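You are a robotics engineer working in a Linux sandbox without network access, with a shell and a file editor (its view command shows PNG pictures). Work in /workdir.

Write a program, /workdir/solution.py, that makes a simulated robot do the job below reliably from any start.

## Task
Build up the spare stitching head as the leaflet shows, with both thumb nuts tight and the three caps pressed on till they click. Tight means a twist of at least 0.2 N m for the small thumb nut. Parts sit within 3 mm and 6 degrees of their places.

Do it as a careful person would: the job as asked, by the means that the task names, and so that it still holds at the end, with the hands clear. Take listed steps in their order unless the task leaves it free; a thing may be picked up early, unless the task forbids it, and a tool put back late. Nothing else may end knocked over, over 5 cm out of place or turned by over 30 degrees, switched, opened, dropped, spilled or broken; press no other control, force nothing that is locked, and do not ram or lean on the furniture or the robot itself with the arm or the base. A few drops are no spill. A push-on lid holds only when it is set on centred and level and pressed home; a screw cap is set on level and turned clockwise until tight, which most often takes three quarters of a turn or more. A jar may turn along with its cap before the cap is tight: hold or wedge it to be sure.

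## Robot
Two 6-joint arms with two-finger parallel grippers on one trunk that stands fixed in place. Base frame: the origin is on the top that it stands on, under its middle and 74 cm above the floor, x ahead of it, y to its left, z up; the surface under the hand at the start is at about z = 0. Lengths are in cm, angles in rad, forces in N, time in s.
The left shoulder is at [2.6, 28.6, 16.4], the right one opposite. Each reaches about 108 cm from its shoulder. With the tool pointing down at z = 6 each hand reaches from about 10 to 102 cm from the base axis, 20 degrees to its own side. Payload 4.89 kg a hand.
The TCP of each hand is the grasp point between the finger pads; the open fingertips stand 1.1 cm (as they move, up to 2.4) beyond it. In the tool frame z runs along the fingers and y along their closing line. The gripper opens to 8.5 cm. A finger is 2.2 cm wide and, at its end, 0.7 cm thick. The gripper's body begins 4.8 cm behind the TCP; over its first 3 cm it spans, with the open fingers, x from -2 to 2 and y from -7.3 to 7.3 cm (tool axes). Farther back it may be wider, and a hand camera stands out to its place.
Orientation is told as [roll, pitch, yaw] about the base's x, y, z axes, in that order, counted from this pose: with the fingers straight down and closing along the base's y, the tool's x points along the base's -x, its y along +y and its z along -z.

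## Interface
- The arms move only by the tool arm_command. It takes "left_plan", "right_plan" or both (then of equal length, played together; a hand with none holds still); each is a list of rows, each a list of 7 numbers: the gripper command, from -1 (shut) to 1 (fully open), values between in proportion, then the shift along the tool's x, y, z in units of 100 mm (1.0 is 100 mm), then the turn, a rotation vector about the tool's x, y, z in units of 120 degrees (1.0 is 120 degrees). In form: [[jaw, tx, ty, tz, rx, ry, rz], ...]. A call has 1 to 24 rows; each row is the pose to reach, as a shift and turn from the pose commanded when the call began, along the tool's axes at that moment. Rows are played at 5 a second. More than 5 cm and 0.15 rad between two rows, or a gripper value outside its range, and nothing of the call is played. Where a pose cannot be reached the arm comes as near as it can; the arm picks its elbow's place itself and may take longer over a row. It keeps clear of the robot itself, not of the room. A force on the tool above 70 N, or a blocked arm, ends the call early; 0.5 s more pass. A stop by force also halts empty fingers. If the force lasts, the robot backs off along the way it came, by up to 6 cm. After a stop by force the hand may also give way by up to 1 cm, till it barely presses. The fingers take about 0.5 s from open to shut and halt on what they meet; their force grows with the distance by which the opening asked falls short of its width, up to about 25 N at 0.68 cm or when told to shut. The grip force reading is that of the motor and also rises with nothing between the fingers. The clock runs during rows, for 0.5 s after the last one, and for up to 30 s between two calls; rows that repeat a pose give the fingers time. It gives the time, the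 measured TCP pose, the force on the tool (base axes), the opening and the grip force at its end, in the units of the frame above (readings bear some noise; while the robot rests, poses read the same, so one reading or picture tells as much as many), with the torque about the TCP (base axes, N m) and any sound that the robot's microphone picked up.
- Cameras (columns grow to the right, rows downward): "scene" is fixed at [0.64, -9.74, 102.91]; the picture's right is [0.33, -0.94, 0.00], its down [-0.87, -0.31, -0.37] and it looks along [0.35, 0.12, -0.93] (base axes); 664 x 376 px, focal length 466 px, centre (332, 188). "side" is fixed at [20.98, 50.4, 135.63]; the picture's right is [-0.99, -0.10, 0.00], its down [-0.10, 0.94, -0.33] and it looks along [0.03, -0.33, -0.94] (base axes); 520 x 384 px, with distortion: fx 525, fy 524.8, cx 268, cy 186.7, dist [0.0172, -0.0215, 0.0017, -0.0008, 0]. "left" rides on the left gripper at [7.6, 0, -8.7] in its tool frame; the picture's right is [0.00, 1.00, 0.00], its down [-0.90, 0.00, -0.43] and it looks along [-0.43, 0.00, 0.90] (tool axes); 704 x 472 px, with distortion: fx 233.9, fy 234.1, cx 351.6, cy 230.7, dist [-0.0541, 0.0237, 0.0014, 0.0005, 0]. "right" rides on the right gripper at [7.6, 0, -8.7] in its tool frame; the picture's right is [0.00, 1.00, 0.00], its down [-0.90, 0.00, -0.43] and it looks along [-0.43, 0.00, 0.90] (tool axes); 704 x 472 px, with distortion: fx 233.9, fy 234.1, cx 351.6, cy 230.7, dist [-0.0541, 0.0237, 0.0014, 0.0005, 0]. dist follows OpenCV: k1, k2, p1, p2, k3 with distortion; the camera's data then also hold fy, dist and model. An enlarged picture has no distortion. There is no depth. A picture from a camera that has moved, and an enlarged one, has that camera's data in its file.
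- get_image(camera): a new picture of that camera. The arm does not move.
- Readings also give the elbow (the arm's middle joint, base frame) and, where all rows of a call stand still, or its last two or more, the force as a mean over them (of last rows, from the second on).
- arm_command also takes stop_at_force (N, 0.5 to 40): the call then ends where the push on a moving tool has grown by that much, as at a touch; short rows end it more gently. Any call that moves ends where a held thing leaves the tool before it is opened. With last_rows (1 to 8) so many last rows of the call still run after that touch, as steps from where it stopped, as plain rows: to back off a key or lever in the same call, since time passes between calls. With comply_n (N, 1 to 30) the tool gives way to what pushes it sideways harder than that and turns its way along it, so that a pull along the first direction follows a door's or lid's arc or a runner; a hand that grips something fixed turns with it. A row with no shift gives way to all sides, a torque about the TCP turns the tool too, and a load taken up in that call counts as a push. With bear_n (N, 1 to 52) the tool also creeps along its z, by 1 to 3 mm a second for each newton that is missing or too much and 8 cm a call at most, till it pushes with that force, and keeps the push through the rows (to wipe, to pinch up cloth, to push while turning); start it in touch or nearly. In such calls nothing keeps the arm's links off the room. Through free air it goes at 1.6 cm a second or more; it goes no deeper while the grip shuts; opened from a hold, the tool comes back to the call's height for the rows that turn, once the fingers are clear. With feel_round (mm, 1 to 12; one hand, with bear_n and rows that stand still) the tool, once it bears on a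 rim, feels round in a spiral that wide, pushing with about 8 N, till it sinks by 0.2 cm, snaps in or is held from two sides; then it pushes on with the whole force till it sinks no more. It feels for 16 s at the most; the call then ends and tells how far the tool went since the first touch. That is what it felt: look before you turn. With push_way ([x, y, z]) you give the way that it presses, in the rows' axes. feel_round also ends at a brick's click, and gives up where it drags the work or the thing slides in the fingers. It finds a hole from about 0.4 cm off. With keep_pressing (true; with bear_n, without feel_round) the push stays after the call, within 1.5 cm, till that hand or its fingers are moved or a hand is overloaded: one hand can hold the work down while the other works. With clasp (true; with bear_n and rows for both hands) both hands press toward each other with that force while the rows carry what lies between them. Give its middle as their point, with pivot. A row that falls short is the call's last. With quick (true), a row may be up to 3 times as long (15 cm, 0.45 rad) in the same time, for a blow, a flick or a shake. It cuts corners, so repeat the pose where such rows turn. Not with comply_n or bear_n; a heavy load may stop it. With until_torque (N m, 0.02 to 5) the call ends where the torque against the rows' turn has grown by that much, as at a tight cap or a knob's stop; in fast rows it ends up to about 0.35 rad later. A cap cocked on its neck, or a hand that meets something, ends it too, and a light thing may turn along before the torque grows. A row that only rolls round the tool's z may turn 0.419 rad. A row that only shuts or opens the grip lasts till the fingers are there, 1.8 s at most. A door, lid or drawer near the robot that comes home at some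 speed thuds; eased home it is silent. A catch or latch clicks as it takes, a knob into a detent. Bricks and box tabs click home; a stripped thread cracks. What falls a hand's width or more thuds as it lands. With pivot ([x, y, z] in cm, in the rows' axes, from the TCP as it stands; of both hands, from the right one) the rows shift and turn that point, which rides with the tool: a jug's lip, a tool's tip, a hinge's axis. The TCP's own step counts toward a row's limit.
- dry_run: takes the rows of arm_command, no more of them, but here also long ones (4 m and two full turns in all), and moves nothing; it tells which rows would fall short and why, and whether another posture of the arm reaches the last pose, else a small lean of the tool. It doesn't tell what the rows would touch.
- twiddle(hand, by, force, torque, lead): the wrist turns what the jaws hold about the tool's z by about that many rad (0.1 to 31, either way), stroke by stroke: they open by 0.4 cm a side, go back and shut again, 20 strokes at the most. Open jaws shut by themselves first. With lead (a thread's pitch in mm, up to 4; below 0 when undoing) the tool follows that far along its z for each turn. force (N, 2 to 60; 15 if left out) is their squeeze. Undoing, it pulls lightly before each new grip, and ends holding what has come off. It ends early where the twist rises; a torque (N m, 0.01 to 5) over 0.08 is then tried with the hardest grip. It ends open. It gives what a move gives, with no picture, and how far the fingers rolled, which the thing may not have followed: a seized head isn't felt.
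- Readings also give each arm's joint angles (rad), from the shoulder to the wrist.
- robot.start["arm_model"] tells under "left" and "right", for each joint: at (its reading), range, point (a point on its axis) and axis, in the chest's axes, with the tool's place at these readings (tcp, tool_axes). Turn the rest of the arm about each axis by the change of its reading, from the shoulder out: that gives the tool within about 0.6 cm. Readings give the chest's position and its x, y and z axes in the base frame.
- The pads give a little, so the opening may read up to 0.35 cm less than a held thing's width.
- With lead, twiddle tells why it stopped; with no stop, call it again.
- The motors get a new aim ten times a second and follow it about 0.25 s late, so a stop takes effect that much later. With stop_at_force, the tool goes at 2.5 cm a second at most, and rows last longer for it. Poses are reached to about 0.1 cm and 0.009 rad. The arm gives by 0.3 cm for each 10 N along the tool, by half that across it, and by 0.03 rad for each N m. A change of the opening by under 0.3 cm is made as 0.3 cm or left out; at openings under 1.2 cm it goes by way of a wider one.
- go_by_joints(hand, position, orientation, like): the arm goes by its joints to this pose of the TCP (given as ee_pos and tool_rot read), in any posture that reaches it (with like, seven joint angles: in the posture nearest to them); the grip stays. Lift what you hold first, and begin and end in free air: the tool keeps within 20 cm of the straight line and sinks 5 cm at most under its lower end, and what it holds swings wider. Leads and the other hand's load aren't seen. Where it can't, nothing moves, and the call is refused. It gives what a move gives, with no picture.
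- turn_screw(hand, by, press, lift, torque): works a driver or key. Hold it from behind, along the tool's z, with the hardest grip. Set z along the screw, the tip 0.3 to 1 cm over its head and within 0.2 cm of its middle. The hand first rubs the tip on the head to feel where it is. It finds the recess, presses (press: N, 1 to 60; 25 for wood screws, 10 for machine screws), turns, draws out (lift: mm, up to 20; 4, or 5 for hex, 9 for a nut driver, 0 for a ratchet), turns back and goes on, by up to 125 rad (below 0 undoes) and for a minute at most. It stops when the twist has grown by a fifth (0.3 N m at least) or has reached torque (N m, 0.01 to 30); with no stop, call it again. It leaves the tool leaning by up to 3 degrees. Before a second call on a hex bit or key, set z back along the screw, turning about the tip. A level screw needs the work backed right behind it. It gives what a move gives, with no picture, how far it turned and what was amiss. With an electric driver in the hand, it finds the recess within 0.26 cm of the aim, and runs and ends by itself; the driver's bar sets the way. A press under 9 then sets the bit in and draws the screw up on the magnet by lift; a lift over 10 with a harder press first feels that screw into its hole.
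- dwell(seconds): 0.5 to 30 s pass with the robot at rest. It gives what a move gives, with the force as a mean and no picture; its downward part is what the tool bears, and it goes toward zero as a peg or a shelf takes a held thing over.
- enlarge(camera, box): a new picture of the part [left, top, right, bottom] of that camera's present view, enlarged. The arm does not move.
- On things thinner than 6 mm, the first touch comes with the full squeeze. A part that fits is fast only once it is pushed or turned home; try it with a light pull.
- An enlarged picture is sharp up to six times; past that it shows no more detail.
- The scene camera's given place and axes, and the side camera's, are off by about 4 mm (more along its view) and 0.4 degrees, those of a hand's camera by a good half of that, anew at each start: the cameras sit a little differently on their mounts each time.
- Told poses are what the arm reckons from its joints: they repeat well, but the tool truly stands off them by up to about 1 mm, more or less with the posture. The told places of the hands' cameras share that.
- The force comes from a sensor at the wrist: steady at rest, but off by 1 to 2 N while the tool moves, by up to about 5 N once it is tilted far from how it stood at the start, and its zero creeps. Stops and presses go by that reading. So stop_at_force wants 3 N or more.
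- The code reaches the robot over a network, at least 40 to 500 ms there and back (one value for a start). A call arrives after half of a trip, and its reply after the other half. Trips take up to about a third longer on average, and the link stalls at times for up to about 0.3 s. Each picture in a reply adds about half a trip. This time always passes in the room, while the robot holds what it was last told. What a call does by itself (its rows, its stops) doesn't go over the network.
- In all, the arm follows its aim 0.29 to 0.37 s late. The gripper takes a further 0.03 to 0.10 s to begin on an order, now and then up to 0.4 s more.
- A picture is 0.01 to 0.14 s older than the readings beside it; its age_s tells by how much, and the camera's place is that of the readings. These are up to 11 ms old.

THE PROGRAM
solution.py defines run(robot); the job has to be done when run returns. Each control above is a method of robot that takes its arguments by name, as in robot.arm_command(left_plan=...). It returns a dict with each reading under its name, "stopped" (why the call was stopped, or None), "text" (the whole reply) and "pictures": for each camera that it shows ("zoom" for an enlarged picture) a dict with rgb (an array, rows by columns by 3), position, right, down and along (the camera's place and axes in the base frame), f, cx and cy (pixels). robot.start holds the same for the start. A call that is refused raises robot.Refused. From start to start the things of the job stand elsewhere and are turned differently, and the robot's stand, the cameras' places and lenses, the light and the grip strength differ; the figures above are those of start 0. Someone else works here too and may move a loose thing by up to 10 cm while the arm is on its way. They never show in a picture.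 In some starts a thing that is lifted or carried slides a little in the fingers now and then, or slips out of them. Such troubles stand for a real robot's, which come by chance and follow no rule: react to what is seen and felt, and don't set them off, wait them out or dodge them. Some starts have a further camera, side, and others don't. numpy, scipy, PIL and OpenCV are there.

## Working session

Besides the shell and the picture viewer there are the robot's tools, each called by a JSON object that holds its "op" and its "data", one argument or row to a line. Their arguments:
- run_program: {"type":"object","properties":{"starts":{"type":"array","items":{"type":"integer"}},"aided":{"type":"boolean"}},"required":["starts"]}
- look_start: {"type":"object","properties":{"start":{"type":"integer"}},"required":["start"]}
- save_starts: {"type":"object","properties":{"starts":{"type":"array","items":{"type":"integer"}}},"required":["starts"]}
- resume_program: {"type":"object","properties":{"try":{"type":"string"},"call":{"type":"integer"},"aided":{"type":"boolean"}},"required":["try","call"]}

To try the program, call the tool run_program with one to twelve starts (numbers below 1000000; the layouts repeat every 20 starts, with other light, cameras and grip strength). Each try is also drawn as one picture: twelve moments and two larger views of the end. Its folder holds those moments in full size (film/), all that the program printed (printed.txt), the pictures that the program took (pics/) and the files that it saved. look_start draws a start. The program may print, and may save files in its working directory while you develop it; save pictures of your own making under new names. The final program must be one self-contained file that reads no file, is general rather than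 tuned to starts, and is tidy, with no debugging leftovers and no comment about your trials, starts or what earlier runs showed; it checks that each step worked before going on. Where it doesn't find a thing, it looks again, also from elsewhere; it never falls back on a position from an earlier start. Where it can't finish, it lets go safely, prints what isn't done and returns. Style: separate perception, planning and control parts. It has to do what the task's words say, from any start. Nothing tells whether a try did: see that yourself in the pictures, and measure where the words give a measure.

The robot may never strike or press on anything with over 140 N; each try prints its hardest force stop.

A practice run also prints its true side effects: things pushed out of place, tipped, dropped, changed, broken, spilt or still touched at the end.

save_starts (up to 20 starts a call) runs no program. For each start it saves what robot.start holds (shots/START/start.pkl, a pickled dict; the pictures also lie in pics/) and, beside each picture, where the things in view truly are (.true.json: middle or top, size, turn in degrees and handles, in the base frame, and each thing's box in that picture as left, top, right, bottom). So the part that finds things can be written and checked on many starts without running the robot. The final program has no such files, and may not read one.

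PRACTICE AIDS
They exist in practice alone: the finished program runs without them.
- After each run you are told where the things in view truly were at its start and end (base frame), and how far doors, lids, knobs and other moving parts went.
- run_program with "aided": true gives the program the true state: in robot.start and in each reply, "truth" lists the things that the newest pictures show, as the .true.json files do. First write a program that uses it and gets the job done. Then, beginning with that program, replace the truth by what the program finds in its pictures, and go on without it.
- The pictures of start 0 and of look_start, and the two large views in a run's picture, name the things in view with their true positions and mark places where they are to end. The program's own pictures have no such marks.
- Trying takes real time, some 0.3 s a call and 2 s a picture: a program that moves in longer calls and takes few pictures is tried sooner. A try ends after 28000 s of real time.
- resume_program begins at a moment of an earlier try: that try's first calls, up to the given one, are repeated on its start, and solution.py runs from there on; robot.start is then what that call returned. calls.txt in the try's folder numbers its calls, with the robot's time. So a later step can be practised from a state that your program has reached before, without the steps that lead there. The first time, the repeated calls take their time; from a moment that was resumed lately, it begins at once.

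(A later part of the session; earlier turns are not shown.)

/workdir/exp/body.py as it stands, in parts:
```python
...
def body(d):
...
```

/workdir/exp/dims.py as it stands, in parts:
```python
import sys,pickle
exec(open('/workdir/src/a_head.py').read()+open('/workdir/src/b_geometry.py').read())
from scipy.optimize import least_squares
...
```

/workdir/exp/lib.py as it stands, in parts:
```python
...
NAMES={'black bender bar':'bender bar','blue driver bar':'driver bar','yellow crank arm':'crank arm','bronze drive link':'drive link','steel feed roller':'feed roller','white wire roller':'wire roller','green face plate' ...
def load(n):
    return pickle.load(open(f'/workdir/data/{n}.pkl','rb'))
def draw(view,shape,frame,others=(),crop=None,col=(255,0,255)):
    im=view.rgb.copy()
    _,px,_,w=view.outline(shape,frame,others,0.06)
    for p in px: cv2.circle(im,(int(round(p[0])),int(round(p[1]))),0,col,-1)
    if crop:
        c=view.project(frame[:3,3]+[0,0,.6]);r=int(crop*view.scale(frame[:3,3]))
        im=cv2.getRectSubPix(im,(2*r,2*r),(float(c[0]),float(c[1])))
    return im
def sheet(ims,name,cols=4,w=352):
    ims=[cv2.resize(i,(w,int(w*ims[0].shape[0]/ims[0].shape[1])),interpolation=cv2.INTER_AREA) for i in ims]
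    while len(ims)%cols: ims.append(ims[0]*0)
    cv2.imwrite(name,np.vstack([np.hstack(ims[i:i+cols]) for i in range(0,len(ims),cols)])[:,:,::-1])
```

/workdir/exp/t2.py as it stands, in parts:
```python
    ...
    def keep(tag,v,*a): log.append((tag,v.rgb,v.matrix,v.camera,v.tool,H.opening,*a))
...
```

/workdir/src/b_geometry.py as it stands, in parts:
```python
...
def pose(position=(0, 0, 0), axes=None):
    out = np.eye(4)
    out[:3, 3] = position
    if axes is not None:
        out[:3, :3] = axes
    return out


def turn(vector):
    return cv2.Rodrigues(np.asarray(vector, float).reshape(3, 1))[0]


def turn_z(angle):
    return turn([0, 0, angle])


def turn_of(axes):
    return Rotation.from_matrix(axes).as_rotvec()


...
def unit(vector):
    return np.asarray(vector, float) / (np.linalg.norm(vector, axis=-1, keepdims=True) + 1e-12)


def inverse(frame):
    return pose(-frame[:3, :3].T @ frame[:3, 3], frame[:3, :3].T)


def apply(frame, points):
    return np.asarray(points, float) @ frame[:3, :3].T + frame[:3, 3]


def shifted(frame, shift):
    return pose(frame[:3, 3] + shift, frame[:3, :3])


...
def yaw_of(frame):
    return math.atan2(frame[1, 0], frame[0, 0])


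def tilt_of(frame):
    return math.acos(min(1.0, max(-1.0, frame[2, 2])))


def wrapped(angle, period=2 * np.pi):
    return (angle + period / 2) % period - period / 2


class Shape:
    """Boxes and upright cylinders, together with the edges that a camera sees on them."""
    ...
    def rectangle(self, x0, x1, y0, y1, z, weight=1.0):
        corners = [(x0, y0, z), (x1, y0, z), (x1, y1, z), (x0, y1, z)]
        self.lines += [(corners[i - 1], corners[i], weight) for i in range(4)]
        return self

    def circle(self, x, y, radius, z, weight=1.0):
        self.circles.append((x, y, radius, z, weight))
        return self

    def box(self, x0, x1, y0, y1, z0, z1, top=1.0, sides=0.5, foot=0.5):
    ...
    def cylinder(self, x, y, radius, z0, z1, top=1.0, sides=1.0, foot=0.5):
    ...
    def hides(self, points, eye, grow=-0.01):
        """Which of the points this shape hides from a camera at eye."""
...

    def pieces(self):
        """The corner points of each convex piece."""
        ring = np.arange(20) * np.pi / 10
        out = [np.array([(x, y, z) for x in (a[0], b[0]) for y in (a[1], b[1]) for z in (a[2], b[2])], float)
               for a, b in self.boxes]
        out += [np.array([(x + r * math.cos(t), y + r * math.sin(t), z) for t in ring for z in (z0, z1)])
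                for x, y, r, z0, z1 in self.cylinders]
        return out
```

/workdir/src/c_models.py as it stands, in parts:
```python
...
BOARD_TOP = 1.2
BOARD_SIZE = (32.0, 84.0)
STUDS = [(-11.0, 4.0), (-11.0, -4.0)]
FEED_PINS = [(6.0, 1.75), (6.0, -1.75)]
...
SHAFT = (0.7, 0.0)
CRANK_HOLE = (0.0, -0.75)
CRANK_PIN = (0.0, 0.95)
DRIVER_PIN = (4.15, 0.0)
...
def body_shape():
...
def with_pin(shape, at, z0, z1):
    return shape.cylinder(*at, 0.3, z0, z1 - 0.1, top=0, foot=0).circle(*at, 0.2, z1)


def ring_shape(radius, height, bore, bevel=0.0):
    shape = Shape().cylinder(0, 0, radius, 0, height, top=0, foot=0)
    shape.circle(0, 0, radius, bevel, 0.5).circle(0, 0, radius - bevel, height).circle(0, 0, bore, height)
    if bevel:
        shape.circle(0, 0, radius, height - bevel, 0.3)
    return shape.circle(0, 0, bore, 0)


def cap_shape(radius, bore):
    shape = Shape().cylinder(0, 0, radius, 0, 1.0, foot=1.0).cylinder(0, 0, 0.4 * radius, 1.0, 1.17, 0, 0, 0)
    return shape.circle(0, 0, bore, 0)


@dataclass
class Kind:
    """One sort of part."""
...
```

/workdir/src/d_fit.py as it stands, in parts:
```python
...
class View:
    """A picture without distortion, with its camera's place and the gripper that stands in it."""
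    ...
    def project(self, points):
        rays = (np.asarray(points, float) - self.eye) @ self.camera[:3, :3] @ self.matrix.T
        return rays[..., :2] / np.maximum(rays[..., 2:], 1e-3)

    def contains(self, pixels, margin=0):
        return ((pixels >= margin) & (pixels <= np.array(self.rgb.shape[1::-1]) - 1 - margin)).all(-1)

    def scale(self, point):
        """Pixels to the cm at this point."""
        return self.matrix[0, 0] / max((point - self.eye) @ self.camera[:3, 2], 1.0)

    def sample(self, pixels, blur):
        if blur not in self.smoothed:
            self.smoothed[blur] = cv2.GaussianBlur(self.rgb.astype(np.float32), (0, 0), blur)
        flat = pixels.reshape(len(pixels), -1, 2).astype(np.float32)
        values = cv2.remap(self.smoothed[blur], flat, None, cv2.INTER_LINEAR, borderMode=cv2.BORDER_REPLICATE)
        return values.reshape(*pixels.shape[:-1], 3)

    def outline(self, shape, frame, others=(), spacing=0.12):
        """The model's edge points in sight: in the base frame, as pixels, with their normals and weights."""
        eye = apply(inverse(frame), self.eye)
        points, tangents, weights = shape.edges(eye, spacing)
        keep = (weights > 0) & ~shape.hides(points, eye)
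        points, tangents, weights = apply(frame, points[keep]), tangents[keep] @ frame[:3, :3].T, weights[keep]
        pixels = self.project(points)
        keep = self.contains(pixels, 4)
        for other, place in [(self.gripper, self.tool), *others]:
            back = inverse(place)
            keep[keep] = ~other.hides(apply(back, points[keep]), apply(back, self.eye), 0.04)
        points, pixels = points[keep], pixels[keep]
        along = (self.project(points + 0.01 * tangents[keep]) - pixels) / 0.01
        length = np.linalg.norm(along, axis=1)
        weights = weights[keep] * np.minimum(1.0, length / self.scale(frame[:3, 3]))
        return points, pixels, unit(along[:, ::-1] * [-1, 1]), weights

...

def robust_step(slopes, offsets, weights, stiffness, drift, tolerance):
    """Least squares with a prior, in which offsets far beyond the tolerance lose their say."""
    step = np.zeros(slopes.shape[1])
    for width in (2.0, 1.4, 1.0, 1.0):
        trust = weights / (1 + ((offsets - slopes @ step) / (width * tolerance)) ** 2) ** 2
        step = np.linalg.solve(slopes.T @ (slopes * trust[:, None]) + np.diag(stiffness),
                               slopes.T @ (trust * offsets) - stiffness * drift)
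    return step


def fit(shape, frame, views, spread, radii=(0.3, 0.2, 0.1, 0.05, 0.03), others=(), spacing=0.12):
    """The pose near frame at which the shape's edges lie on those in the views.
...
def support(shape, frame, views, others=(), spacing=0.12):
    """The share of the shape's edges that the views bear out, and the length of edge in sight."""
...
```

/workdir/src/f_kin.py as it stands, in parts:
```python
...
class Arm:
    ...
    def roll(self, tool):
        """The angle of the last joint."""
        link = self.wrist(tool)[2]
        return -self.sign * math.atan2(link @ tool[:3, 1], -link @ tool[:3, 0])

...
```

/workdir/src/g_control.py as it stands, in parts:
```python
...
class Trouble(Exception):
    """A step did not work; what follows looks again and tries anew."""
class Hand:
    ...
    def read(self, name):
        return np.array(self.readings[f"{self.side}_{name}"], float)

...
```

View /workdir/v/a.png

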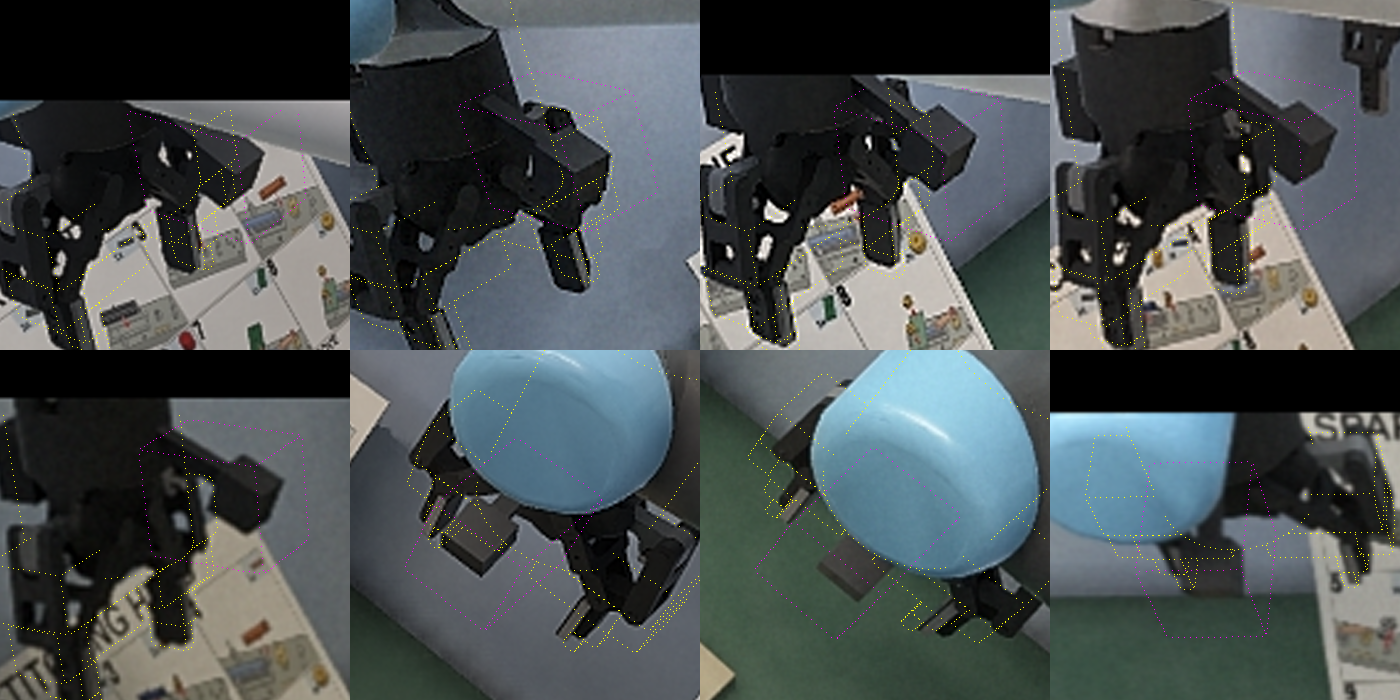

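```bash
cd /workdir && cat > exp/d2.py <<'E'
exec(open('/workdir/exp/lib.py').read())
np.set_printoptions(precision=2,suppress=True,linewidth=150)
cal=pickle.load(open('exp/cal.pkl','rb'))
acc={}
def lc(c): c=np.log(c+4.);return np.array([c[0]-c[1],c[2]-c[1],c.mean()])
for n in (100,101,104,107,109,116):
    log,truth=load(n);b=[t for k,t in truth.items() if 'body' in k[0]][0]
    wood={}
    for tag,s,p,tool,gap in log:
        if tag[0]=='tile':
            v=View(p,cal[n,s][1],tool,gap)
            P=np.random.rand(3000,3)*[28,80,0]+[b['centre'][0]+5-14,b['centre'][1]-40,1.2];px=v.project(P);px=px[v.contains(px)]
            c=v.sample(px[:,None],1)[:,0] if len(px) else np.zeros((0,3));c=c[(c[:,0]>c[:,2]*1.15)]
            wood.setdefault(s,[]).append(c)
    wood={s:np.median(np.vstack(c),0) for s,c in wood.items()};print(n,wood)
    for tag,s,p,tool,gap in log:
        if tag[0] not in('tile','close'): continue
        v=View(p,cal[n,s][1],tool,gap)
        things=[(NAMES[k[0]],t['centre'][:2]+[t['foot_top_z'][1]],t) for k,t in truth.items() if 'body' not in k[0] and (tag[0]=='tile' or k==tag[1])]
        if tag[0]=='tile': things+=[('mat',[12,y,0],None) for y in (-14,22)]+[('deck',[b['centre'][0]+3,b['centre'][1]-3,4.2],None),('wood',[b['centre'][0]-8,b['centre'][1]-21,1.2],None)]
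        for name,P,t in things:
            r={'feed roller':1,'thumb nut':.8,'face plate':1.3,'bender bar':1}.get(name,.5);P=np.array(P,float)
            if name in('crank arm','driver bar'): P[2]-=1.3
            a=np.arange(12)*np.pi/6;Q=P+r*np.c_[np.cos(a),np.sin(a),a*0];px=v.project(Q);bk=inverse(tool)
            if v.contains(px,3).all() and not v.gripper.hides(apply(bk,Q),apply(bk,v.eye),.3).any():
                acc.setdefault((name,tag[0]),[]).append(lc(np.median(v.sample(px[:,None],1)[:,0],0))-lc(wood[s]))
for k,a in sorted(acc.items()):
    a=np.percentile(a,[0,10,50,90,100],axis=0);print(f'{k[0]:12}{k[1]:6}',a[:,0],a[:,1],a[:,2])
E
python3 exp/d2.py
```

```text
100 {'right': array([137.21, 127.54, 109.23], dtype=float32), 'left': array([158.37, 147.9 , 125.49], dtype=float32)}
101 {'right': array([199.73, 180.13, 142.35], dtype=float32), 'left': array([210.48, 191.04, 151.19])}
104 {'right': array([151.55, 137.42, 109.01], dtype=float32), 'left': array([158.31, 142.  , 112.72], dtype=float32)}
107 {'right': array([164.59, 151.73, 128.83], dtype=float32), 'left': array([186.43, 169.64, 143.09])}
109 {'right': array([171.42, 158.51, 132.82], dtype=float32), 'left': array([165.33, 146.97, 117.68])}
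116 {'right': array([155.55, 142.92, 119.96], dtype=float32), 'left': array([166.82, 155.44, 132.22], dtype=float32)}
bender bar  close  [-0.18 -0.17 -0.15 -0.11 -0.09] [0.22 0.23 0.29 0.33 0.33] [-1.55 -1.48 -1.36 -0.96 -0.92]
bender bar  tile   [-0.15 -0.14 -0.12 -0.09 -0.09] [0.23 0.23 0.26 0.3  0.3 ] [-1.53 -1.47 -1.1  -0.82 -0.58]
crank arm   close  [0.04 0.11 0.15 0.17 0.18] [-0.93 -0.89 -0.83 -0.66 -0.53] [-0.58 -0.53 -0.43 -0.35 -0.33]
crank arm   tile   [0.06 0.09 0.15 0.16 0.18] [-1.04 -0.95 -0.75 -0.63 -0.63] [-0.49 -0.48 -0.3  -0.21 -0.19]
crank cap   close  [1.01 1.03 1.09 1.14 1.15] [0.08 0.09 0.11 0.13 0.15] [-0.92 -0.88 -0.77 -0.67 -0.67]
crank cap   tile   [0.75 0.81 0.92 1.08 1.11] [0.04 0.06 0.1  0.13 0.15] [-0.7  -0.65 -0.58 -0.49 -0.41]
deck        tile   [-0.15 -0.15 -0.13 -0.11 -0.1 ] [0.12 0.13 0.14 0.16 0.16] [-0.22 -0.17 -0.04  0.03  0.07]
drive link  close  [0.41 0.41 0.42 0.44 0.44] [-0.36 -0.36 -0.33 -0.32 -0.31] [-0.58 -0.54 -0.43 -0.3  -0.25]
drive link  tile   [-0.1  -0.02  0.19  0.42  0.43] [-0.38 -0.37 -0.22 -0.08  0.06] [-0.22 -0.18  0.22  0.32  0.33]
driver bar  close  [-0.51 -0.51 -0.5  -0.49 -0.49] [0.71 0.72 0.75 0.76 0.76] [-0.69 -0.62 -0.54 -0.44 -0.44]
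driver bar  tile   [-0.46 -0.45 -0.44 -0.42 -0.39] [0.56 0.61 0.65 0.68 0.72] [-0.38 -0.25 -0.12  0.05  0.16]
face plate  close  [-0.66 -0.65 -0.63 -0.6  -0.59] [-0.19 -0.17 -0.14 -0.12 -0.11] [-0.77 -0.72 -0.6  -0.45 -0.4 ]
face plate  tile   [-0.62 -0.61 -0.39 -0.33 -0.31] [-0.18 -0.17 -0.06 -0.03 -0.01] [-0.45 -0.43 -0.15 -0.1  -0.05]
feed roller close  [-0.23 -0.15 -0.13 -0.12 -0.12] [0.19 0.22 0.23 0.26 0.27] [-0.71 -0.25 -0.02  0.05  0.1 ]
feed roller tile   [-0.17 -0.14 -0.12 -0.09 -0.08] [0.19 0.2  0.22 0.26 0.27] [-0.63 -0.18  0.11  0.23  0.34]
mat         tile   [-0.35 -0.33 -0.3  -0.28 -0.28] [0.02 0.03 0.04 0.05 0.07] [-0.59 -0.53 -0.44 -0.32 -0.27]
roller cap  close  [-0.14 -0.14 -0.12 -0.1  -0.09] [0.21 0.22 0.24 0.26 0.28] [-1.38 -1.32 -1.19 -1.05 -1.04]
roller cap  tile   [-0.21 -0.11 -0.09 -0.07 -0.06] [0.13 0.18 0.21 0.23 0.26] [-1.2  -1.11 -0.95 -0.76 -0.62]
thumb nut   close  [0.06 0.06 0.07 0.08 0.08] [-0.56 -0.55 -0.54 -0.52 -0.51] [-0.37 -0.35 -0.28 -0.22 -0.16]
thumb nut   tile   [-0.    0.01  0.08  0.09  0.09] [-0.56 -0.55 -0.54 -0.45 -0.43] [-0.33 -0.3  -0.17  0.09  0.13]
wire roller close  [-0.1  -0.09 -0.07 -0.06 -0.06] [0.12 0.13 0.15 0.17 0.19] [0.02 0.08 0.19 0.31 0.37]
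wire roller tile   [-0.09 -0.07 -0.06 -0.05 -0.04] [0.09 0.12 0.14 0.15 0.17] [-0.21  0.11  0.29  0.33  0.44]
wire swivel close  [-0.14 -0.13 -0.12 -0.11 -0.09] [0.21 0.22 0.23 0.24 0.25] [-0.19 -0.15 -0.09 -0.02  0.01]
wire swivel tile   [-0.13 -0.12 -0.1  -0.07 -0.04] [0.07 0.18 0.21 0.22 0.22] [-0.05 -0.02  0.12  0.25  0.34]
wood        tile   [-0.03 -0.02 -0.01 -0.01 -0.01] [0.02 0.02 0.03 0.04 0.04] [-0.12 -0.05  0.04  0.09  0.13]
```

```bash
cd /workdir && python3 - <<'E'
s=open('src/c_models.py').read()
i=s.index("@dataclass\nclass Kind")
s=s[:i]+'''# Colours as ranges of log(red / green), log(blue / green) and log brightness, each less that of the board's wood.
COLOURS = {"wood": ((-0.09, -0.12, -0.7), (0.07, 0.09, 0.5)), "brown": ((0.03, -0.25, -1.3), (0.3, 0.06, -0.15)),
           "black": ((-0.22, 0.1, -2.5), (0.0, 0.4, -0.55)), "white": ((-0.12, 0.07, -0.45), (-0.01, 0.21, 0.7)),
           "steel": ((-0.24, 0.13, -0.8), (-0.03, 0.33, 0.6)), "red": ((0.5, -0.15, -1.7), (1.6, 0.4, 0.0)),
           "yellow": ((0.0, -1.4, -1.2), (0.3, -0.45, 0.2)), "brass": ((-0.05, -0.85, -1.0), (0.2, -0.3, 0.4)),
           "orange": ((-0.12, -0.55, -1.1), (0.6, 0.08, 0.6)), "blue": ((-0.7, 0.4, -1.3), (-0.25, 1.0, 0.4)),
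           "green": ((-0.85, -0.3, -1.2), (-0.25, 0.01, 0.2))}


@dataclass(eq=False)
class Kind:
    """One sort of part."""
    name: str
    count: int
    colour: str
    shape: Shape
    length: float        # along x, across the fingers
    width: float         # along y, between the fingers
    height: float        # without a pin
    tip: float           # how high above the foot the fingertips end
    round: bool = False
    flips: bool = False  # whether it is the same upside down
    keyed: bool = False  # whether its two ends differ

    def __post_init__(self):
        self.centre = np.array([0.0, 0.0, self.height / 2])
        self.radius = self.width / 2 if self.round else math.hypot(self.length, self.width) / 2
        self.skin = self.shape.skin(0.4)

    def posed(self, centre, axes):
        return pose(centre - axes @ self.centre, axes)

    def lying(self):
        """The ways in which it can lie on a table, as turns about y: upright, on its side, upside down."""
        return [0.0] if not self.round else [0.0, np.pi / 2] if self.flips else [0.0, np.pi / 2, np.pi]

    def rest_height(self, axes):
        """How high its centre is when it touches a table in this orientation."""
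        return -((self.skin - self.centre) @ axes[2]).min()


def pierced_box(length, width, height, holes=()):
    shape = Shape().box(-length / 2, length / 2, -width / 2, width / 2, 0, height)
    for x, radius in holes:
        shape.circle(x, 0, radius, height)
    return shape


BENDER = Kind("bender bar", 1, "black", pierced_box(11.0, 3.2, 1.4).rectangle(-5.1, 5.1, -0.74, 0.74, 1.4),
              11.0, 3.2, 1.4, 0.7)
CRANK = Kind("crank arm", 1, "yellow", with_pin(pierced_box(3.7, 2.2, 1.2), CRANK_PIN, 1.2, 2.8)
             .rectangle(-1.19, -0.31, -0.44, 0.44, 1.2), 3.7, 2.2, 1.2, 0.25, keyed=True)
DRIVER = Kind("driver bar", 1, "blue", with_pin(pierced_box(9.78, 1.37, 1.75), DRIVER_PIN, 1.75, 2.9),
              9.78, 1.4, 1.75, 1.05, keyed=True)
LINK = Kind("drive link", 1, "orange", pierced_box(7.64, 1.78, 0.8, [(-2.925, 0.37), (2.925, 0.37)]),
            7.64, 1.8, 0.8, 0.12, flips=True)
PLATE = Kind("face plate", 1, "green", pierced_box(10.4, 4.4, 0.8, [(-4.0, 0.39), (4.0, 0.39), (0.0, 0.66)]),
             10.4, 4.4, 0.8, 0.12, flips=True)
WIRE_ROLLER = Kind("wire roller", 3, "white", ring_shape(0.8, 1.2, 0.29), 1.6, 1.6, 1.2, 0.2, round=True, flips=True)
FEED_ROLLER = Kind("feed roller", 2, "steel", ring_shape(1.7, 1.4, 0.45, 0.1), 3.4, 3.4, 1.4, 0.25, round=True, flips=True)
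CRANK_CAP = Kind("crank cap", 1, "red", cap_shape(0.745, 0.33), 1.5, 1.5, 1.2, 0.25, round=True)
ROLLER_CAP = Kind("roller cap", 2, "black", cap_shape(0.845, 0.43), 1.7, 1.7, 1.2, 0.25, round=True)
NUT = Kind("thumb nut", 2, "brass", Shape().cylinder(0, 0, 1.288, 0.38, 1.4).cylinder(0, 0, 0.7, 0, 0.38, top=0)
           .circle(0, 0, 0.33, 1.4).circle(0, 0, 0.33, 0), 2.6, 2.6, 1.4, 0.3, round=True)
SWIVEL = Kind("wire swivel", 1, "steel", Shape().cylinder(0, 0, 0.58, 0, 0.8, top=0).cylinder(0, 0, 1.0, 0.8, 1.1)
              .cylinder(0, 0, 0.7, 1.1, 2.3, top=0, foot=0.3).circle(0, 0, 0.6, 2.4), 1.4, 1.4, 2.4, 1.3, round=True)
HOLDER = Kind("swivel's holder", 1, "brown", pierced_box(2.8, 2.8, 0.9, [(0.0, 0.66)]), 2.8, 2.8, 0.9, 0.0)
KINDS = [BENDER, CRANK, DRIVER, LINK, PLATE, WIRE_ROLLER, FEED_ROLLER, CRANK_CAP, ROLLER_CAP, NUT, SWIVEL, HOLDER]
BODY = body_shape()
BOARD = pierced_box(*BOARD_SIZE, BOARD_TOP)


@dataclass(eq=False)
class Part:
    """A part where it was last seen."""
    kind: Kind
    frame: np.ndarray
    score: float = 0.0

    @property
    def centre(self):
        return apply(self.frame, self.kind.centre)

    def distance(self, points):
        return self.kind.shape.distance(apply(inverse(self.frame), points))
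'''
s=s.replace("CRANK_HOLE = (0.0, -0.75)\nCRANK_PIN = (0.0, 0.95)","CRANK_HOLE = (-0.75, 0.0)\nCRANK_PIN = (0.95, 0.0)")
s=s.replace("BOARD_SIZE = (32.0, 84.0)","BOARD_SIZE = (32.0, 84.0)\nDECK = 3.0")
open('src/c_models.py','w').write(s)
s=open('src/b_geometry.py').read()
i=s.index("    def pieces(self)")
s=s[:i]+'''    def skin(self, spacing):
        """Points all over the surface."""
        def spaced(low, high):
            return np.linspace(low, high, math.ceil((high - low) / spacing) + 1)

        points = []
        for low, high in self.boxes:
            grid = np.stack(np.meshgrid(*map(spaced, low, high)), -1).reshape(-1, 3)
            points.append(grid[((grid == low) | (grid == high)).any(1)])
        for x, y, radius, z0, z1 in self.cylinders:
            angles = np.linspace(0, 2 * np.pi, 4 * math.ceil(radius * 2 / spacing), endpoint=False)
            points.append([(x + radius * math.cos(t), y + radius * math.sin(t), z) for t in angles for z in spaced(z0, z1)])
        return np.vstack(points)
'''
s=s.replace('''def turn_of(axes)''','''def turn_y(angle):
    return turn([0, angle, 0])


def turn_of(axes)''')
open('src/b_geometry.py','w').write(s)

s=open('src/d_fit.py').read()
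s=s.replace('''    def outline(self, shape''','''    def edge_field(self, blur):
        if ("edges", blur) not in self.smoothed:
            self.smoothed["edges", blur] = edge_field(self.rgb, blur)
        return self.smoothed["edges", blur]

    def hidden(self, points, others=(), grow=0.04):
        """Which of the points lie behind the gripper or one of the other things."""
        hidden = np.zeros(len(points), bool)
        for shape, frame in [(self.gripper, self.tool), *others]:
            back = inverse(frame)
            hidden |= shape.hides(apply(back, points), apply(back, self.eye), grow)
        return hidden

    def outline(self, shape''')
s=s.replace('''        for other, place in [(self.gripper, self.tool), *others]:
            back = inverse(place)
            keep[keep] = ~other.hides(apply(back, points[keep]), apply(back, self.eye), 0.04)
''','''        keep[keep] = ~self.hidden(points[keep], others)
''')
s=s.replace('''def robust_step(''','''def edge_field(rgb, blur):
    """For each pixel a complex number: its angle is twice the direction of the edge there, its size how clear it is."""
    smooth = cv2.GaussianBlur(np.log(rgb.astype(np.float32) + 30), (0, 0), blur)
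    slope = (cv2.Sobel(smooth, -1, 1, 0) + 1j * cv2.Sobel(smooth, -1, 0, 1)) * np.float32(blur / 8)
    energy = (np.abs(slope) ** 2).sum(2)
    return (slope ** 2).sum(2) / (energy + 0.5 * cv2.GaussianBlur(energy, (0, 0), 2.5 * blur) + 0.03 ** 2)


def edge_pattern(normals, weights):
    """What the edge field is multiplied by to give the share of these edges that it bears out."""
    return (normals[:, 0] - 1j * normals[:, 1]) ** 2 * weights / max(weights.sum(), 1e-6)


def scan(shape, frame, views, shifts, others=(), grain=0.06):
    """The one of the shifts that lays the shape best on the edges in the views; gives that pose and its merit."""
    merit = np.zeros(len(shifts))
    for view in views:
        points, pixels, normals, weights = view.outline(shape, frame, others, spacing=0.25)
        if len(points):
            middle = points.mean(0)
            edges = view.edge_field(max(1, round(grain * view.scale(middle))))
            moved = pixels + (view.project(middle + shifts) - view.project(middle))[:, None]
            columns, rows = np.clip(moved.round().astype(int), 0, np.array(edges.shape[::-1]) - 1).transpose(2, 0, 1)
            merit += (edges[rows, columns] @ edge_pattern(normals, weights)).real / len(views)
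    return shifted(frame, shifts[merit.argmax()]), merit.max()


def lattice(x, y, z, step):
    """Shifts of up to x, y and z either way."""
    ranges = [np.arange(-round(reach / step), round(reach / step) + 1) * step for reach in (x, y, z)]
    return np.stack(np.meshgrid(*ranges), -1).reshape(-1, 3)


def robust_step(''')
open('src/d_fit.py','w').write(s)
E
cat > src/e_find.py <<'E'


# ======================================================================================
# Perception: finding the things on the table
# ======================================================================================

PITCH = 0.15
GRID = np.stack(np.meshgrid(np.arange(-6, 70, PITCH), np.arange(-58, 74, PITCH), [BOARD_TOP]), -1)[:, :, 0]


def tints(rgb):
    red, green, blue = np.moveaxis(np.log(rgb + 4.0), -1, 0)
    return np.stack([red - green, blue - green, (red + green + blue) / 3], -1)


def has_colour(relative_tints, colour):
    low, high = COLOURS[colour]
    return ((relative_tints >= low) & (relative_tints <= high)).all(-1)


def disc(diameter):
    size = 2 * round(diameter / PITCH / 2) + 1
    return cv2.getStructuringElement(cv2.MORPH_ELLIPSE, (size, size))


def largest_patch(mask):
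    """The x and y of the grid points in the mask's largest connected patch."""
    count, labels, stats, _ = cv2.connectedComponentsWithStats(mask.astype(np.uint8))
    return GRID[labels == 1 + stats[1:, cv2.CC_STAT_AREA].argmax()][:, :2] if count > 1 else np.zeros((0, 2))


def rectangle_round(points, height):
    """The pose of the least rectangle round the points, with x along its longer side, and its size."""
    middle, size, degrees = cv2.minAreaRect(points.astype(np.float32))
    yaw = math.radians(degrees) + (np.pi / 2 if size[1] > size[0] else 0.0)
    return pose([*middle, height], turn_z(yaw)), sorted(size, reverse=True)


class TopView:
    """The pictures from one place of a camera, redrawn on the plane of the board."""

    def __init__(self, views):
        self.views, self.eye = views, views[0].eye
        self.rgb = np.zeros(GRID.shape, np.float32)
        self.edges = np.zeros(GRID.shape[:2], np.complex64)
        self.seen = np.zeros(GRID.shape[:2], bool)
        coarse = GRID[3::6, 3::6]
        hidden = views[0].hidden(coarse.reshape(-1, 3), grow=0.3).reshape(coarse.shape[:2])
        hidden = cv2.resize(hidden.astype(np.uint8), self.seen.shape[::-1]) > 0
        for view in views:
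            pixels = view.project(GRID)
            new = view.contains(pixels, 6) & ~hidden & ~self.seen
            rgb = view.sample(pixels, 0.9)
            self.rgb[new], self.edges[new] = rgb[new], edge_field(rgb, 0.8)[new]
            self.seen |= new
        self.tints = tints(self.rgb)
        reddish = self.tints[self.seen & (self.rgb[..., 1] > 60)]
        self.wood = np.median(reddish[reddish[:, 0] > np.percentile(reddish[:, 0], 92) - 0.08], axis=0)

    def coloured(self, colour):
        return self.seen & has_colour(self.tints - self.wood, colour)

    def match(self, shape, axes):
        """How well the shape, so turned and seen from above, lies on the edges at each grid point."""
        eye = axes[2] * 1e4 + 1.0
        points, tangents, weights = shape.edges(eye, PITCH)
        tangents = (tangents @ axes.T)[:, :2]
        weights = weights * ~shape.hides(points, eye) * np.linalg.norm(tangents, axis=1)
        cells = (points @ axes.T)[:, :2] / PITCH
        cells -= (cells.max(0) + cells.min(0)) / 2
        reach = math.ceil(np.abs(cells).max())
        pattern = np.zeros((2 * reach + 1,) * 2, np.complex64)
        columns, rows = (cells.round().astype(int) + reach).T
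        np.add.at(pattern, (rows, columns), edge_pattern(unit(tangents[:, ::-1] * [-1, 1]), weights))
        return (cv2.filter2D(self.edges.real.copy(), -1, pattern.real.copy())
                - cv2.filter2D(self.edges.imag.copy(), -1, pattern.imag.copy()))

    def candidates(self, kind, allowed):
        """Likely places of a kind of part: points on the board's plane, each with an orientation."""
        size = min(kind.width, 2.4)
        share = cv2.filter2D(self.coloured(kind.colour).astype(np.float32), -1, disc(size) / disc(size).sum())
        weight = np.minimum(share / 0.5, 1.0) * allowed
        for lying in kind.lying():
            count = 1 if kind.round and lying != np.pi / 2 else 8 if kind.round else round(11 * kind.radius)
            turns = [turn_z(np.pi * i / count) @ turn_y(lying) for i in range(count)]
            merit, which = np.zeros_like(share), np.zeros(share.shape, int)
            for index, axes in enumerate(turns):
                match = self.match(kind.shape, axes) * weight
                which[match > merit] = index
                merit = np.maximum(merit, match)
            peaks = np.argwhere((merit > 0.18) & (merit == cv2.dilate(merit, disc(2.0))))
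            for row, column in sorted(peaks, key=lambda peak: -merit[tuple(peak)])[:kind.count + 3]:
                yield GRID[row, column], turns[which[row, column]]


def find_board(tops):
    wood = np.any([cv2.morphologyEx(top.coloured("wood").astype(np.uint8), cv2.MORPH_OPEN, disc(1.5)) for top in tops], 0)
    points = largest_patch(wood)
    if len(points):
        frame, size = rectangle_round(points, 0.0)
        if np.allclose(size, BOARD_SIZE[::-1], atol=4.0):
            return pose(frame[:3, 3], turn_z(wrapped(yaw_of(frame) - np.pi / 2, np.pi)))
    raise Trouble("the board was not found")


def on_board(board, points, margin=0.0):
    return (np.abs(apply(inverse(board), points)[..., :2]) < np.array(BOARD_SIZE) / 2 - margin).all(-1)


def find_body(tops, board):
    """The pose of the head's body: the one large thing on the board, turned so that its edges fit."""
    covered = on_board(board, GRID) & ~np.any([top.coloured("wood") for top in tops], 0)
    points = largest_patch(cv2.morphologyEx(covered.astype(np.uint8), cv2.MORPH_OPEN, disc(6.0)))
    if not len(points):
        raise Trouble("the head's body was not found")
    rough = rectangle_round(points, BOARD_TOP)[0]
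    views = min(tops, key=lambda top: math.dist(top.eye[:2], rough[:2, 3])).views
    trials = [scan(BODY, rough @ pose(axes=turn_z(half + slight)), views, lattice(1.6, 1.6, 0, 0.16), grain=0.1)
              for half in (0, np.pi) for slight in np.arange(-6, 7) * 0.015]
    frame = max(trials, key=lambda trial: trial[1])[0]
    return fit(BODY, frame, views, [1, 1, 0.001, 0.001, 0.001, 0.1], radii=(0.25, 0.15, 0.1), spacing=0.25)


def find_leaflet(tops, board):
    """The leaflet as a shape that leans back from its foot line behind the board, with its pose; None if unseen."""
    behind = apply(inverse(board), GRID)[..., 0] - BOARD_SIZE[0] / 2
    paper = np.any([top.coloured("white") for top in tops], 0) & (behind > 0) & (behind < 9)
    paper = cv2.morphologyEx(paper.astype(np.uint8), cv2.MORPH_OPEN, disc(0.6))
    points = largest_patch(cv2.morphologyEx(paper, cv2.MORPH_CLOSE, disc(1.0)))
    if len(points) < 2000:
        return None
    hull = cv2.convexHull(points.astype(np.float32))[:, 0]
    sides = [(a, b) for a, b in zip(hull, np.roll(hull, 1, 0)) if (a[0] + b[0]) / 2 < points[:, 0].mean()]
    a, b = max(sides, key=lambda side: math.dist(*side))
    foot = pose([*a, 0.0], turn_z(wrapped(math.atan2(*(b - a)[::-1]) - np.pi / 2, np.pi)))
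    local = apply(inverse(foot), np.column_stack([points, np.zeros(len(points))]))
    ends = local[local[:, 0] < 2.5, 1]
    return Shape().box(0, 0.6, ends.min(), ends.max(), 0, LEAFLET_HEIGHT), foot @ pose(axes=turn_y(LEAFLET_LEAN))


def colour_share(kind, frame, views, wood):
    """The share of the part's upper side that has its colour in the views."""
    points = apply(frame, (kind.skin - kind.centre) * 0.8 + kind.centre)
    points = points[points[:, 2] >= points[:, 2].max() - 0.35 * np.ptp(points[:, 2])]
    shares = []
    for view in views:
        pixels = view.project(points)
        pixels = pixels[view.contains(pixels) & ~view.hidden(points)]
        if len(pixels):
            shares.append(has_colour(tints(view.sample(pixels, 0.9)) - wood, kind.colour).mean())
    return max(shares, default=0.0)


def likeness(kind, frame, views, wood, others=()):
    """How much what the views show there is this kind of part, from 0 to 1."""
    borne, length = support(kind.shape, frame, views, others)
    return borne * min(1.0, length / (3 * kind.radius)) * min(1.0, 0.4 + 1.5 * colour_share(kind, frame, views, wood))


def find_parts(tops, scene, kinds):
    """All that look like loose parts of these kinds, the likeliest first."""
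    found = []
    leaflet_back = inverse(scene.leaflet[1]) if scene.leaflet else None
    for top in tops:
        allowed = np.ones(GRID.shape[:2], bool)
        if scene.leaflet:
            coarse = GRID[1::3, 1::3]
            behind = scene.leaflet[0].hides(apply(leaflet_back, coarse.reshape(-1, 3)), apply(leaflet_back, top.eye))
            allowed = cv2.resize(behind.reshape(coarse.shape[:2]).astype(np.uint8), allowed.shape[::-1]) == 0
        for kind in kinds:
            for point, axes in top.candidates(kind, allowed):
                height = scene.ground(point) + kind.rest_height(axes)
                centre = point + (top.eye - point) * (height + kind.height / 3 - point[2]) / (top.eye[2] - point[2])
                centre[2] = height
                views = [view for view in top.views if view.contains(view.project(centre), 6)]
                views = sorted(views, key=lambda view: math.dist(view.project(centre), view.matrix[:2, 2]))[:1]
                trials = [scan(kind.shape, kind.posed(centre, turn_z(half) @ axes), views, lattice(0.5, 0.5, 0, 0.1))
                          for half in (0, np.pi)[:1 if kind.round and kind.flips else 2]]
                frame = max(trials, key=lambda trial: trial[1])[0]
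                frame = fit(kind.shape, frame, views, [0.3, 0.3, 0.3, 0.08, 0.08, 0.1], radii=(0.2, 0.12, 0.1))
                found.append(Part(kind, frame, likeness(kind, frame, views, top.wood)))
    return sorted(found, key=lambda part: -part.score)
E
cat >> src/c_models.py <<'E'
E
sed -i 's/^DECK = 3.0/DECK = 3.0\nLEAFLET_HEIGHT, LEAFLET_LEAN = 32.0, 0.55/' src/c_models.py
sed -i "s/^def load/KN={k.name:k for k in KINDS}\ndef load/" exp/lib.py
cat > exp/d3.py <<'E'
exec(open('/workdir/exp/lib.py').read())
np.set_printoptions(precision=2,suppress=True,linewidth=150)
class Sc:
    def ground(s,p):
        q=apply(inverse(s.body),p)
        return 4.2 if abs(q[0])<15.5 and abs(q[1])<5.5 else 1.2 if on_board(s.board,p) else 0.
for n in map(int,sys.argv[1:]):
    log,truth=load(n);t0=time.time()
    tops=[TopView([View(p,np.eye(4),tool,gap) for tag,s,p,tool,gap in log if tag==('tile',i)]) for i in range(3)]
    sc=Sc();sc.board=find_board(tops);sc.body=find_body(tops,sc.board);sc.leaflet=find_leaflet(tops,sc.board)
    print(n,'board',sc.board[:3,3],round(yaw_of(sc.board),3),'body',sc.body[:3,3],round(np.degrees(yaw_of(sc.body)),1),'leaf',sc.leaflet and (sc.leaflet[1][:3,3],np.array(sc.leaflet[0].boxes[0])[:,1],round(yaw_of(sc.leaflet[1]),3)),round(time.time()-t0,1))
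    found=find_parts(tops,sc,KINDS);print('   time',round(time.time()-t0,1),len(found))
    for k in KINDS:
        T=[np.array(t['centre']) for key,t in truth.items() if NAMES.get(key[0])==k.name];acc=[]
        for p in found:
            if p.kind is k and all(math.dist(p.centre[:2],q.centre[:2])>1.5 for q in acc): acc.append(p)
        print(f'   {k.name:12}',' '.join((f'[{p.score:.2f} {min(math.dist(t[:2],p.centre[:2]) for t in T):.1f} {np.degrees(tilt_of(p.frame)):.0f}]' if any(math.dist(t[:2],p.centre[:2])<1 for t in T) else f'{p.score:.2f}@{p.centre[0]:.0f},{p.centre[1]:.0f}') for p in acc[:k.count+2]))
E
python3 exp/d3.py 100 101
```

```text
100 board [32.17  8.08  0.  ] 0.0 body [27.33  8.18  1.2 ] -90.1 leaf (array([49.95, 24.8 ,  0.  ]), array([-2.92,  8.21]), -0.854) 2.2
   time 47.1 225
   bender bar   [0.90 0.4 1] 0.40@24,17 0.37@-5,2
   crank arm    [0.84 0.3 1] 0.34@42,-30 0.33@36,-18
   driver bar   [0.96 0.4 3]
   drive link   [0.92 0.8 3] 0.64@23,8 0.63@23,6
   face plate   [0.89 0.4 4] 0.42@29,32 0.35@52,-4
   wire roller  [0.90 0.2 0] [0.89 0.1 0] [0.84 0.1 90] 0.70@63,-17 0.69@31,19
   feed roller  [0.85 0.1 0] 0.67@-1,3 0.60@30,22 0.58@-0,4
   crank cap    [0.97 0.3 0]
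   roller cap   [0.91 0.5 2] [0.85 0.4 1] 0.77@-4,3 0.77@-1,3
   thumb nut    0.98@36,-19 [0.92 0.0 0] 0.59@23,5 0.57@23,8
   wire swivel  [0.87 0.3 2] 0.65@27,7 0.57@27,-24
   swivel's holder 0.83@41,9 0.25@25,33
101 board [36.9  12.95  0.  ] 0.0 body [31.82 12.9   1.2 ] -90.1 leaf (array([54.9, 11.3,  0. ]), array([-0.17, 24.58]), 0.017) 2.0
   time 48.1 230
   bender bar   [0.87 0.1 3] 0.42@-3,2 0.39@-2,42
   crank arm    [0.90 0.5 2] 0.42@43,-15 0.36@34,-7
   driver bar   [0.98 0.2 0]
   drive link   [0.95 0.5 6] 0.56@28,12 0.50@28,10
   face plate   [0.93 0.3 3] 0.42@33,36 0.41@33,44
   wire roller  [0.89 0.5 1] [0.88 0.6 1] [0.88 0.4 1] 0.78@36,24 0.73@34,27
   feed roller  [0.85 0.4 5] [0.80 0.5 1] 0.64@-6,0 0.59@47,42
   crank cap    [0.98 0.4 1]
   roller cap   [0.96 0.6 1] [0.92 0.5 179] 0.78@-0,3 0.76@-3,3
   thumb nut    [0.94 0.1 1] 0.88@43,-15 0.72@42,9 0.63@41,11
   wire swivel  0.68@49,-10 0.66@17,9 0.65@14,8
   swivel's holder 0.86@46,14
```

```bash
cd /workdir && cat > exp/g2.py <<'E'
exec(open('/workdir/exp/lib.py').read())
np.set_printoptions(precision=2,suppress=True,linewidth=150)
cal=pickle.load(open('exp/cal.pkl','rb'));ims=[]
for n,fx,fy,yaw in ((100,49.9,4,0),(104,50,14.5,0.02),(107,55,-1,0),(101,55,14,0)):
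    log,truth=load(n)
    vs=[View(p,cal[n,s][1],tool,gap) for tag,s,p,tool,gap in log if tag[0]=='wide']
    st=pickle.load(open(f'shots/{n%20}/start.pkl','rb'))
    vs+=[View(st['pictures'][c],np.eye(4),pose([0,0,-500]),8.5) for c in ('scene','side') if c in st['pictures']]
    best=max(((*scan(sh,pose([fx,fy,0],turn_z(yaw)@turn_y(lean)),vs,lattice(.8,3,0,.2),grain=.1),h,lean,sh) for h in np.arange(26,36,1.) for lean in np.arange(.15,.8,.04) for sh in [Shape().box(0,.01,-21.5,21.5,0,h,sides=1,foot=1)]),key=lambda t:t[1])
    print(n,best[0][:3,3],best[1:4]);ims+=[cv2.resize(draw(v,best[4],best[0]),(704,472)) for v in (vs[2],vs[3])]
sheet(ims[:6],'v/a.png',2,600)
E
python3 exp/g2.py
```

```text
100 [50.1  4.2  0. ] (np.float64(0.546853222472556), np.float64(30.0), np.float64(0.55))
104 [50.2 15.3  0. ] (np.float64(0.615832101452228), np.float64(30.0), np.float64(0.5900000000000001))
107 [54.8  2.   0. ] (np.float64(0.36064399209224085), np.float64(30.0), np.float64(0.6300000000000001))
101 [55.2 14.6  0. ] (np.float64(0.6468445051173957), np.float64(30.0), np.float64(0.55))
```

View /workdir/v/a.png

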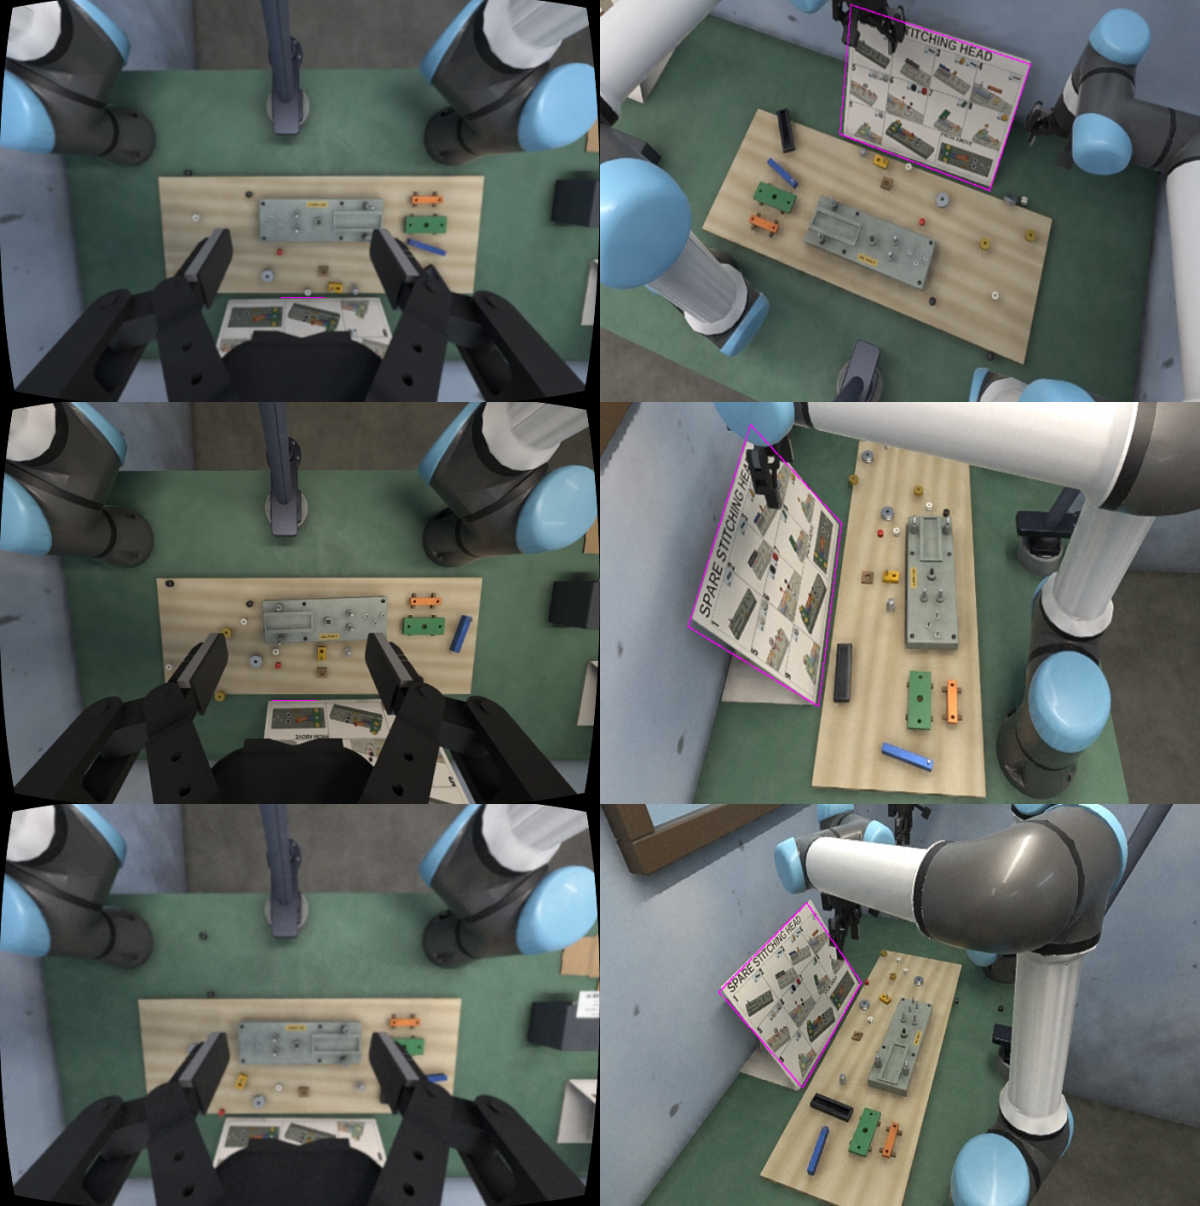

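{"op": "run_program", "data": {
  "starts": [103],
  "aided": true
}}

```text
start 103: the program ran to its end; ended at 840 s after 469 calls; force stops 0; side effects: none; picture: runs/015_start103/film.png
truly, at the start (base frame, cm): stitching head body middle [32.1, 13.0, 5.0], turned -90.0 degrees; black bender bar middle [52.3, 46.1, 1.9], turned 44.0 degrees; blue driver bar middle [40.6, 40.0, 2.7], turned -90.0 degrees; yellow crank arm middle [42.0, 5.6, 2.6], turned -61.0 degrees; bronze drive link middle [27.1, 40.0, 2.3], turned -90.0 degrees; steel feed roller middle [44.3, -4.8, 1.9], turned -70.0 degrees; steel feed roller middle [52.8, -20.1, 1.9], turned -68.0 degrees; white wire roller middle [45.2, 10.7, 1.8], turned 93.0 degrees; white wire roller middle [46.4, -12.0, 1.8], turned -164.0 degrees; white wire roller middle [41.5, -28.4, 1.8], turned 85.0 degrees; green face plate middle [33.6, 40.0, 2.3], turned -90.0 degrees; wire swivel middle [49.2, 28.4, 2.4], turned -135.0 degrees; red crank cap middle [50.8, 11.1, 1.8], turned 40.0 degrees; black roller cap middle [18.4, 26.0, 0.6], turned 3.0 degrees; small thumb nut middle [37.0, -24.2, 1.9], turned 103.0 degrees; black roller cap middle [22.4, -2.2, 1.8], turned 86.0 degrees
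truly, at the end (base frame, cm): stitching head body middle [32.1, 13.0, 5.0], turned -90.0 degrees; black bender bar middle [32.1, 22.0, 4.9], turned 90.0 degrees; blue driver bar middle [32.1, 22.0, 6.1], turned -90.0 degrees; yellow crank arm middle [32.8, 12.3, 6.6], turned -90.0 degrees; bronze drive link middle [27.1, 40.0, 2.3], turned -90.0 degrees; steel feed roller middle [44.3, -4.8, 1.9], turned -70.0 degrees; steel feed roller middle [52.8, -20.1, 1.9], turned -68.0 degrees; white wire roller middle [45.2, 10.7, 1.8], turned 93.0 degrees; white wire roller middle [46.4, -12.0, 1.8], turned -164.0 degrees; white wire roller middle [41.5, -28.4, 1.8], turned 85.0 degrees; green face plate middle [33.6, 40.0, 2.3], turned -90.0 degrees; wire swivel middle [49.2, 28.4, 2.4], turned -135.0 degrees; red crank cap middle [50.8, 11.1, 1.8], turned 40.0 degrees; black roller cap middle [18.4, 26.0, 0.6], turned 3.0 degrees; small thumb nut middle [37.0, -24.2, 1.9], turned 103.0 degrees; black roller cap middle [22.4, -2.2, 1.8], turned 86.0 degrees
[161] the body is not where it was seen; looking again
[197] the body is not where it was seen; looking again
[218] the board was not found; looking again
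[250] the body is not where it was seen; looking again
[271] the board was not found; looking again
[303] the body is not where it was seen; looking again
[324] the board was not found; looking again
[356] the body is not where it was seen; looking again
[377] the board was not found; looking again
[409] the body is not where it was seen; looking again
[430] the board was not found; looking again
[462] the body is not where it was seen; looking again
[469] not done: drive link, wire roller, wire roller, wire roller, feed roller, feed roller, roller cap, roller cap, crank cap, face plate, thumb nut, thumb
```

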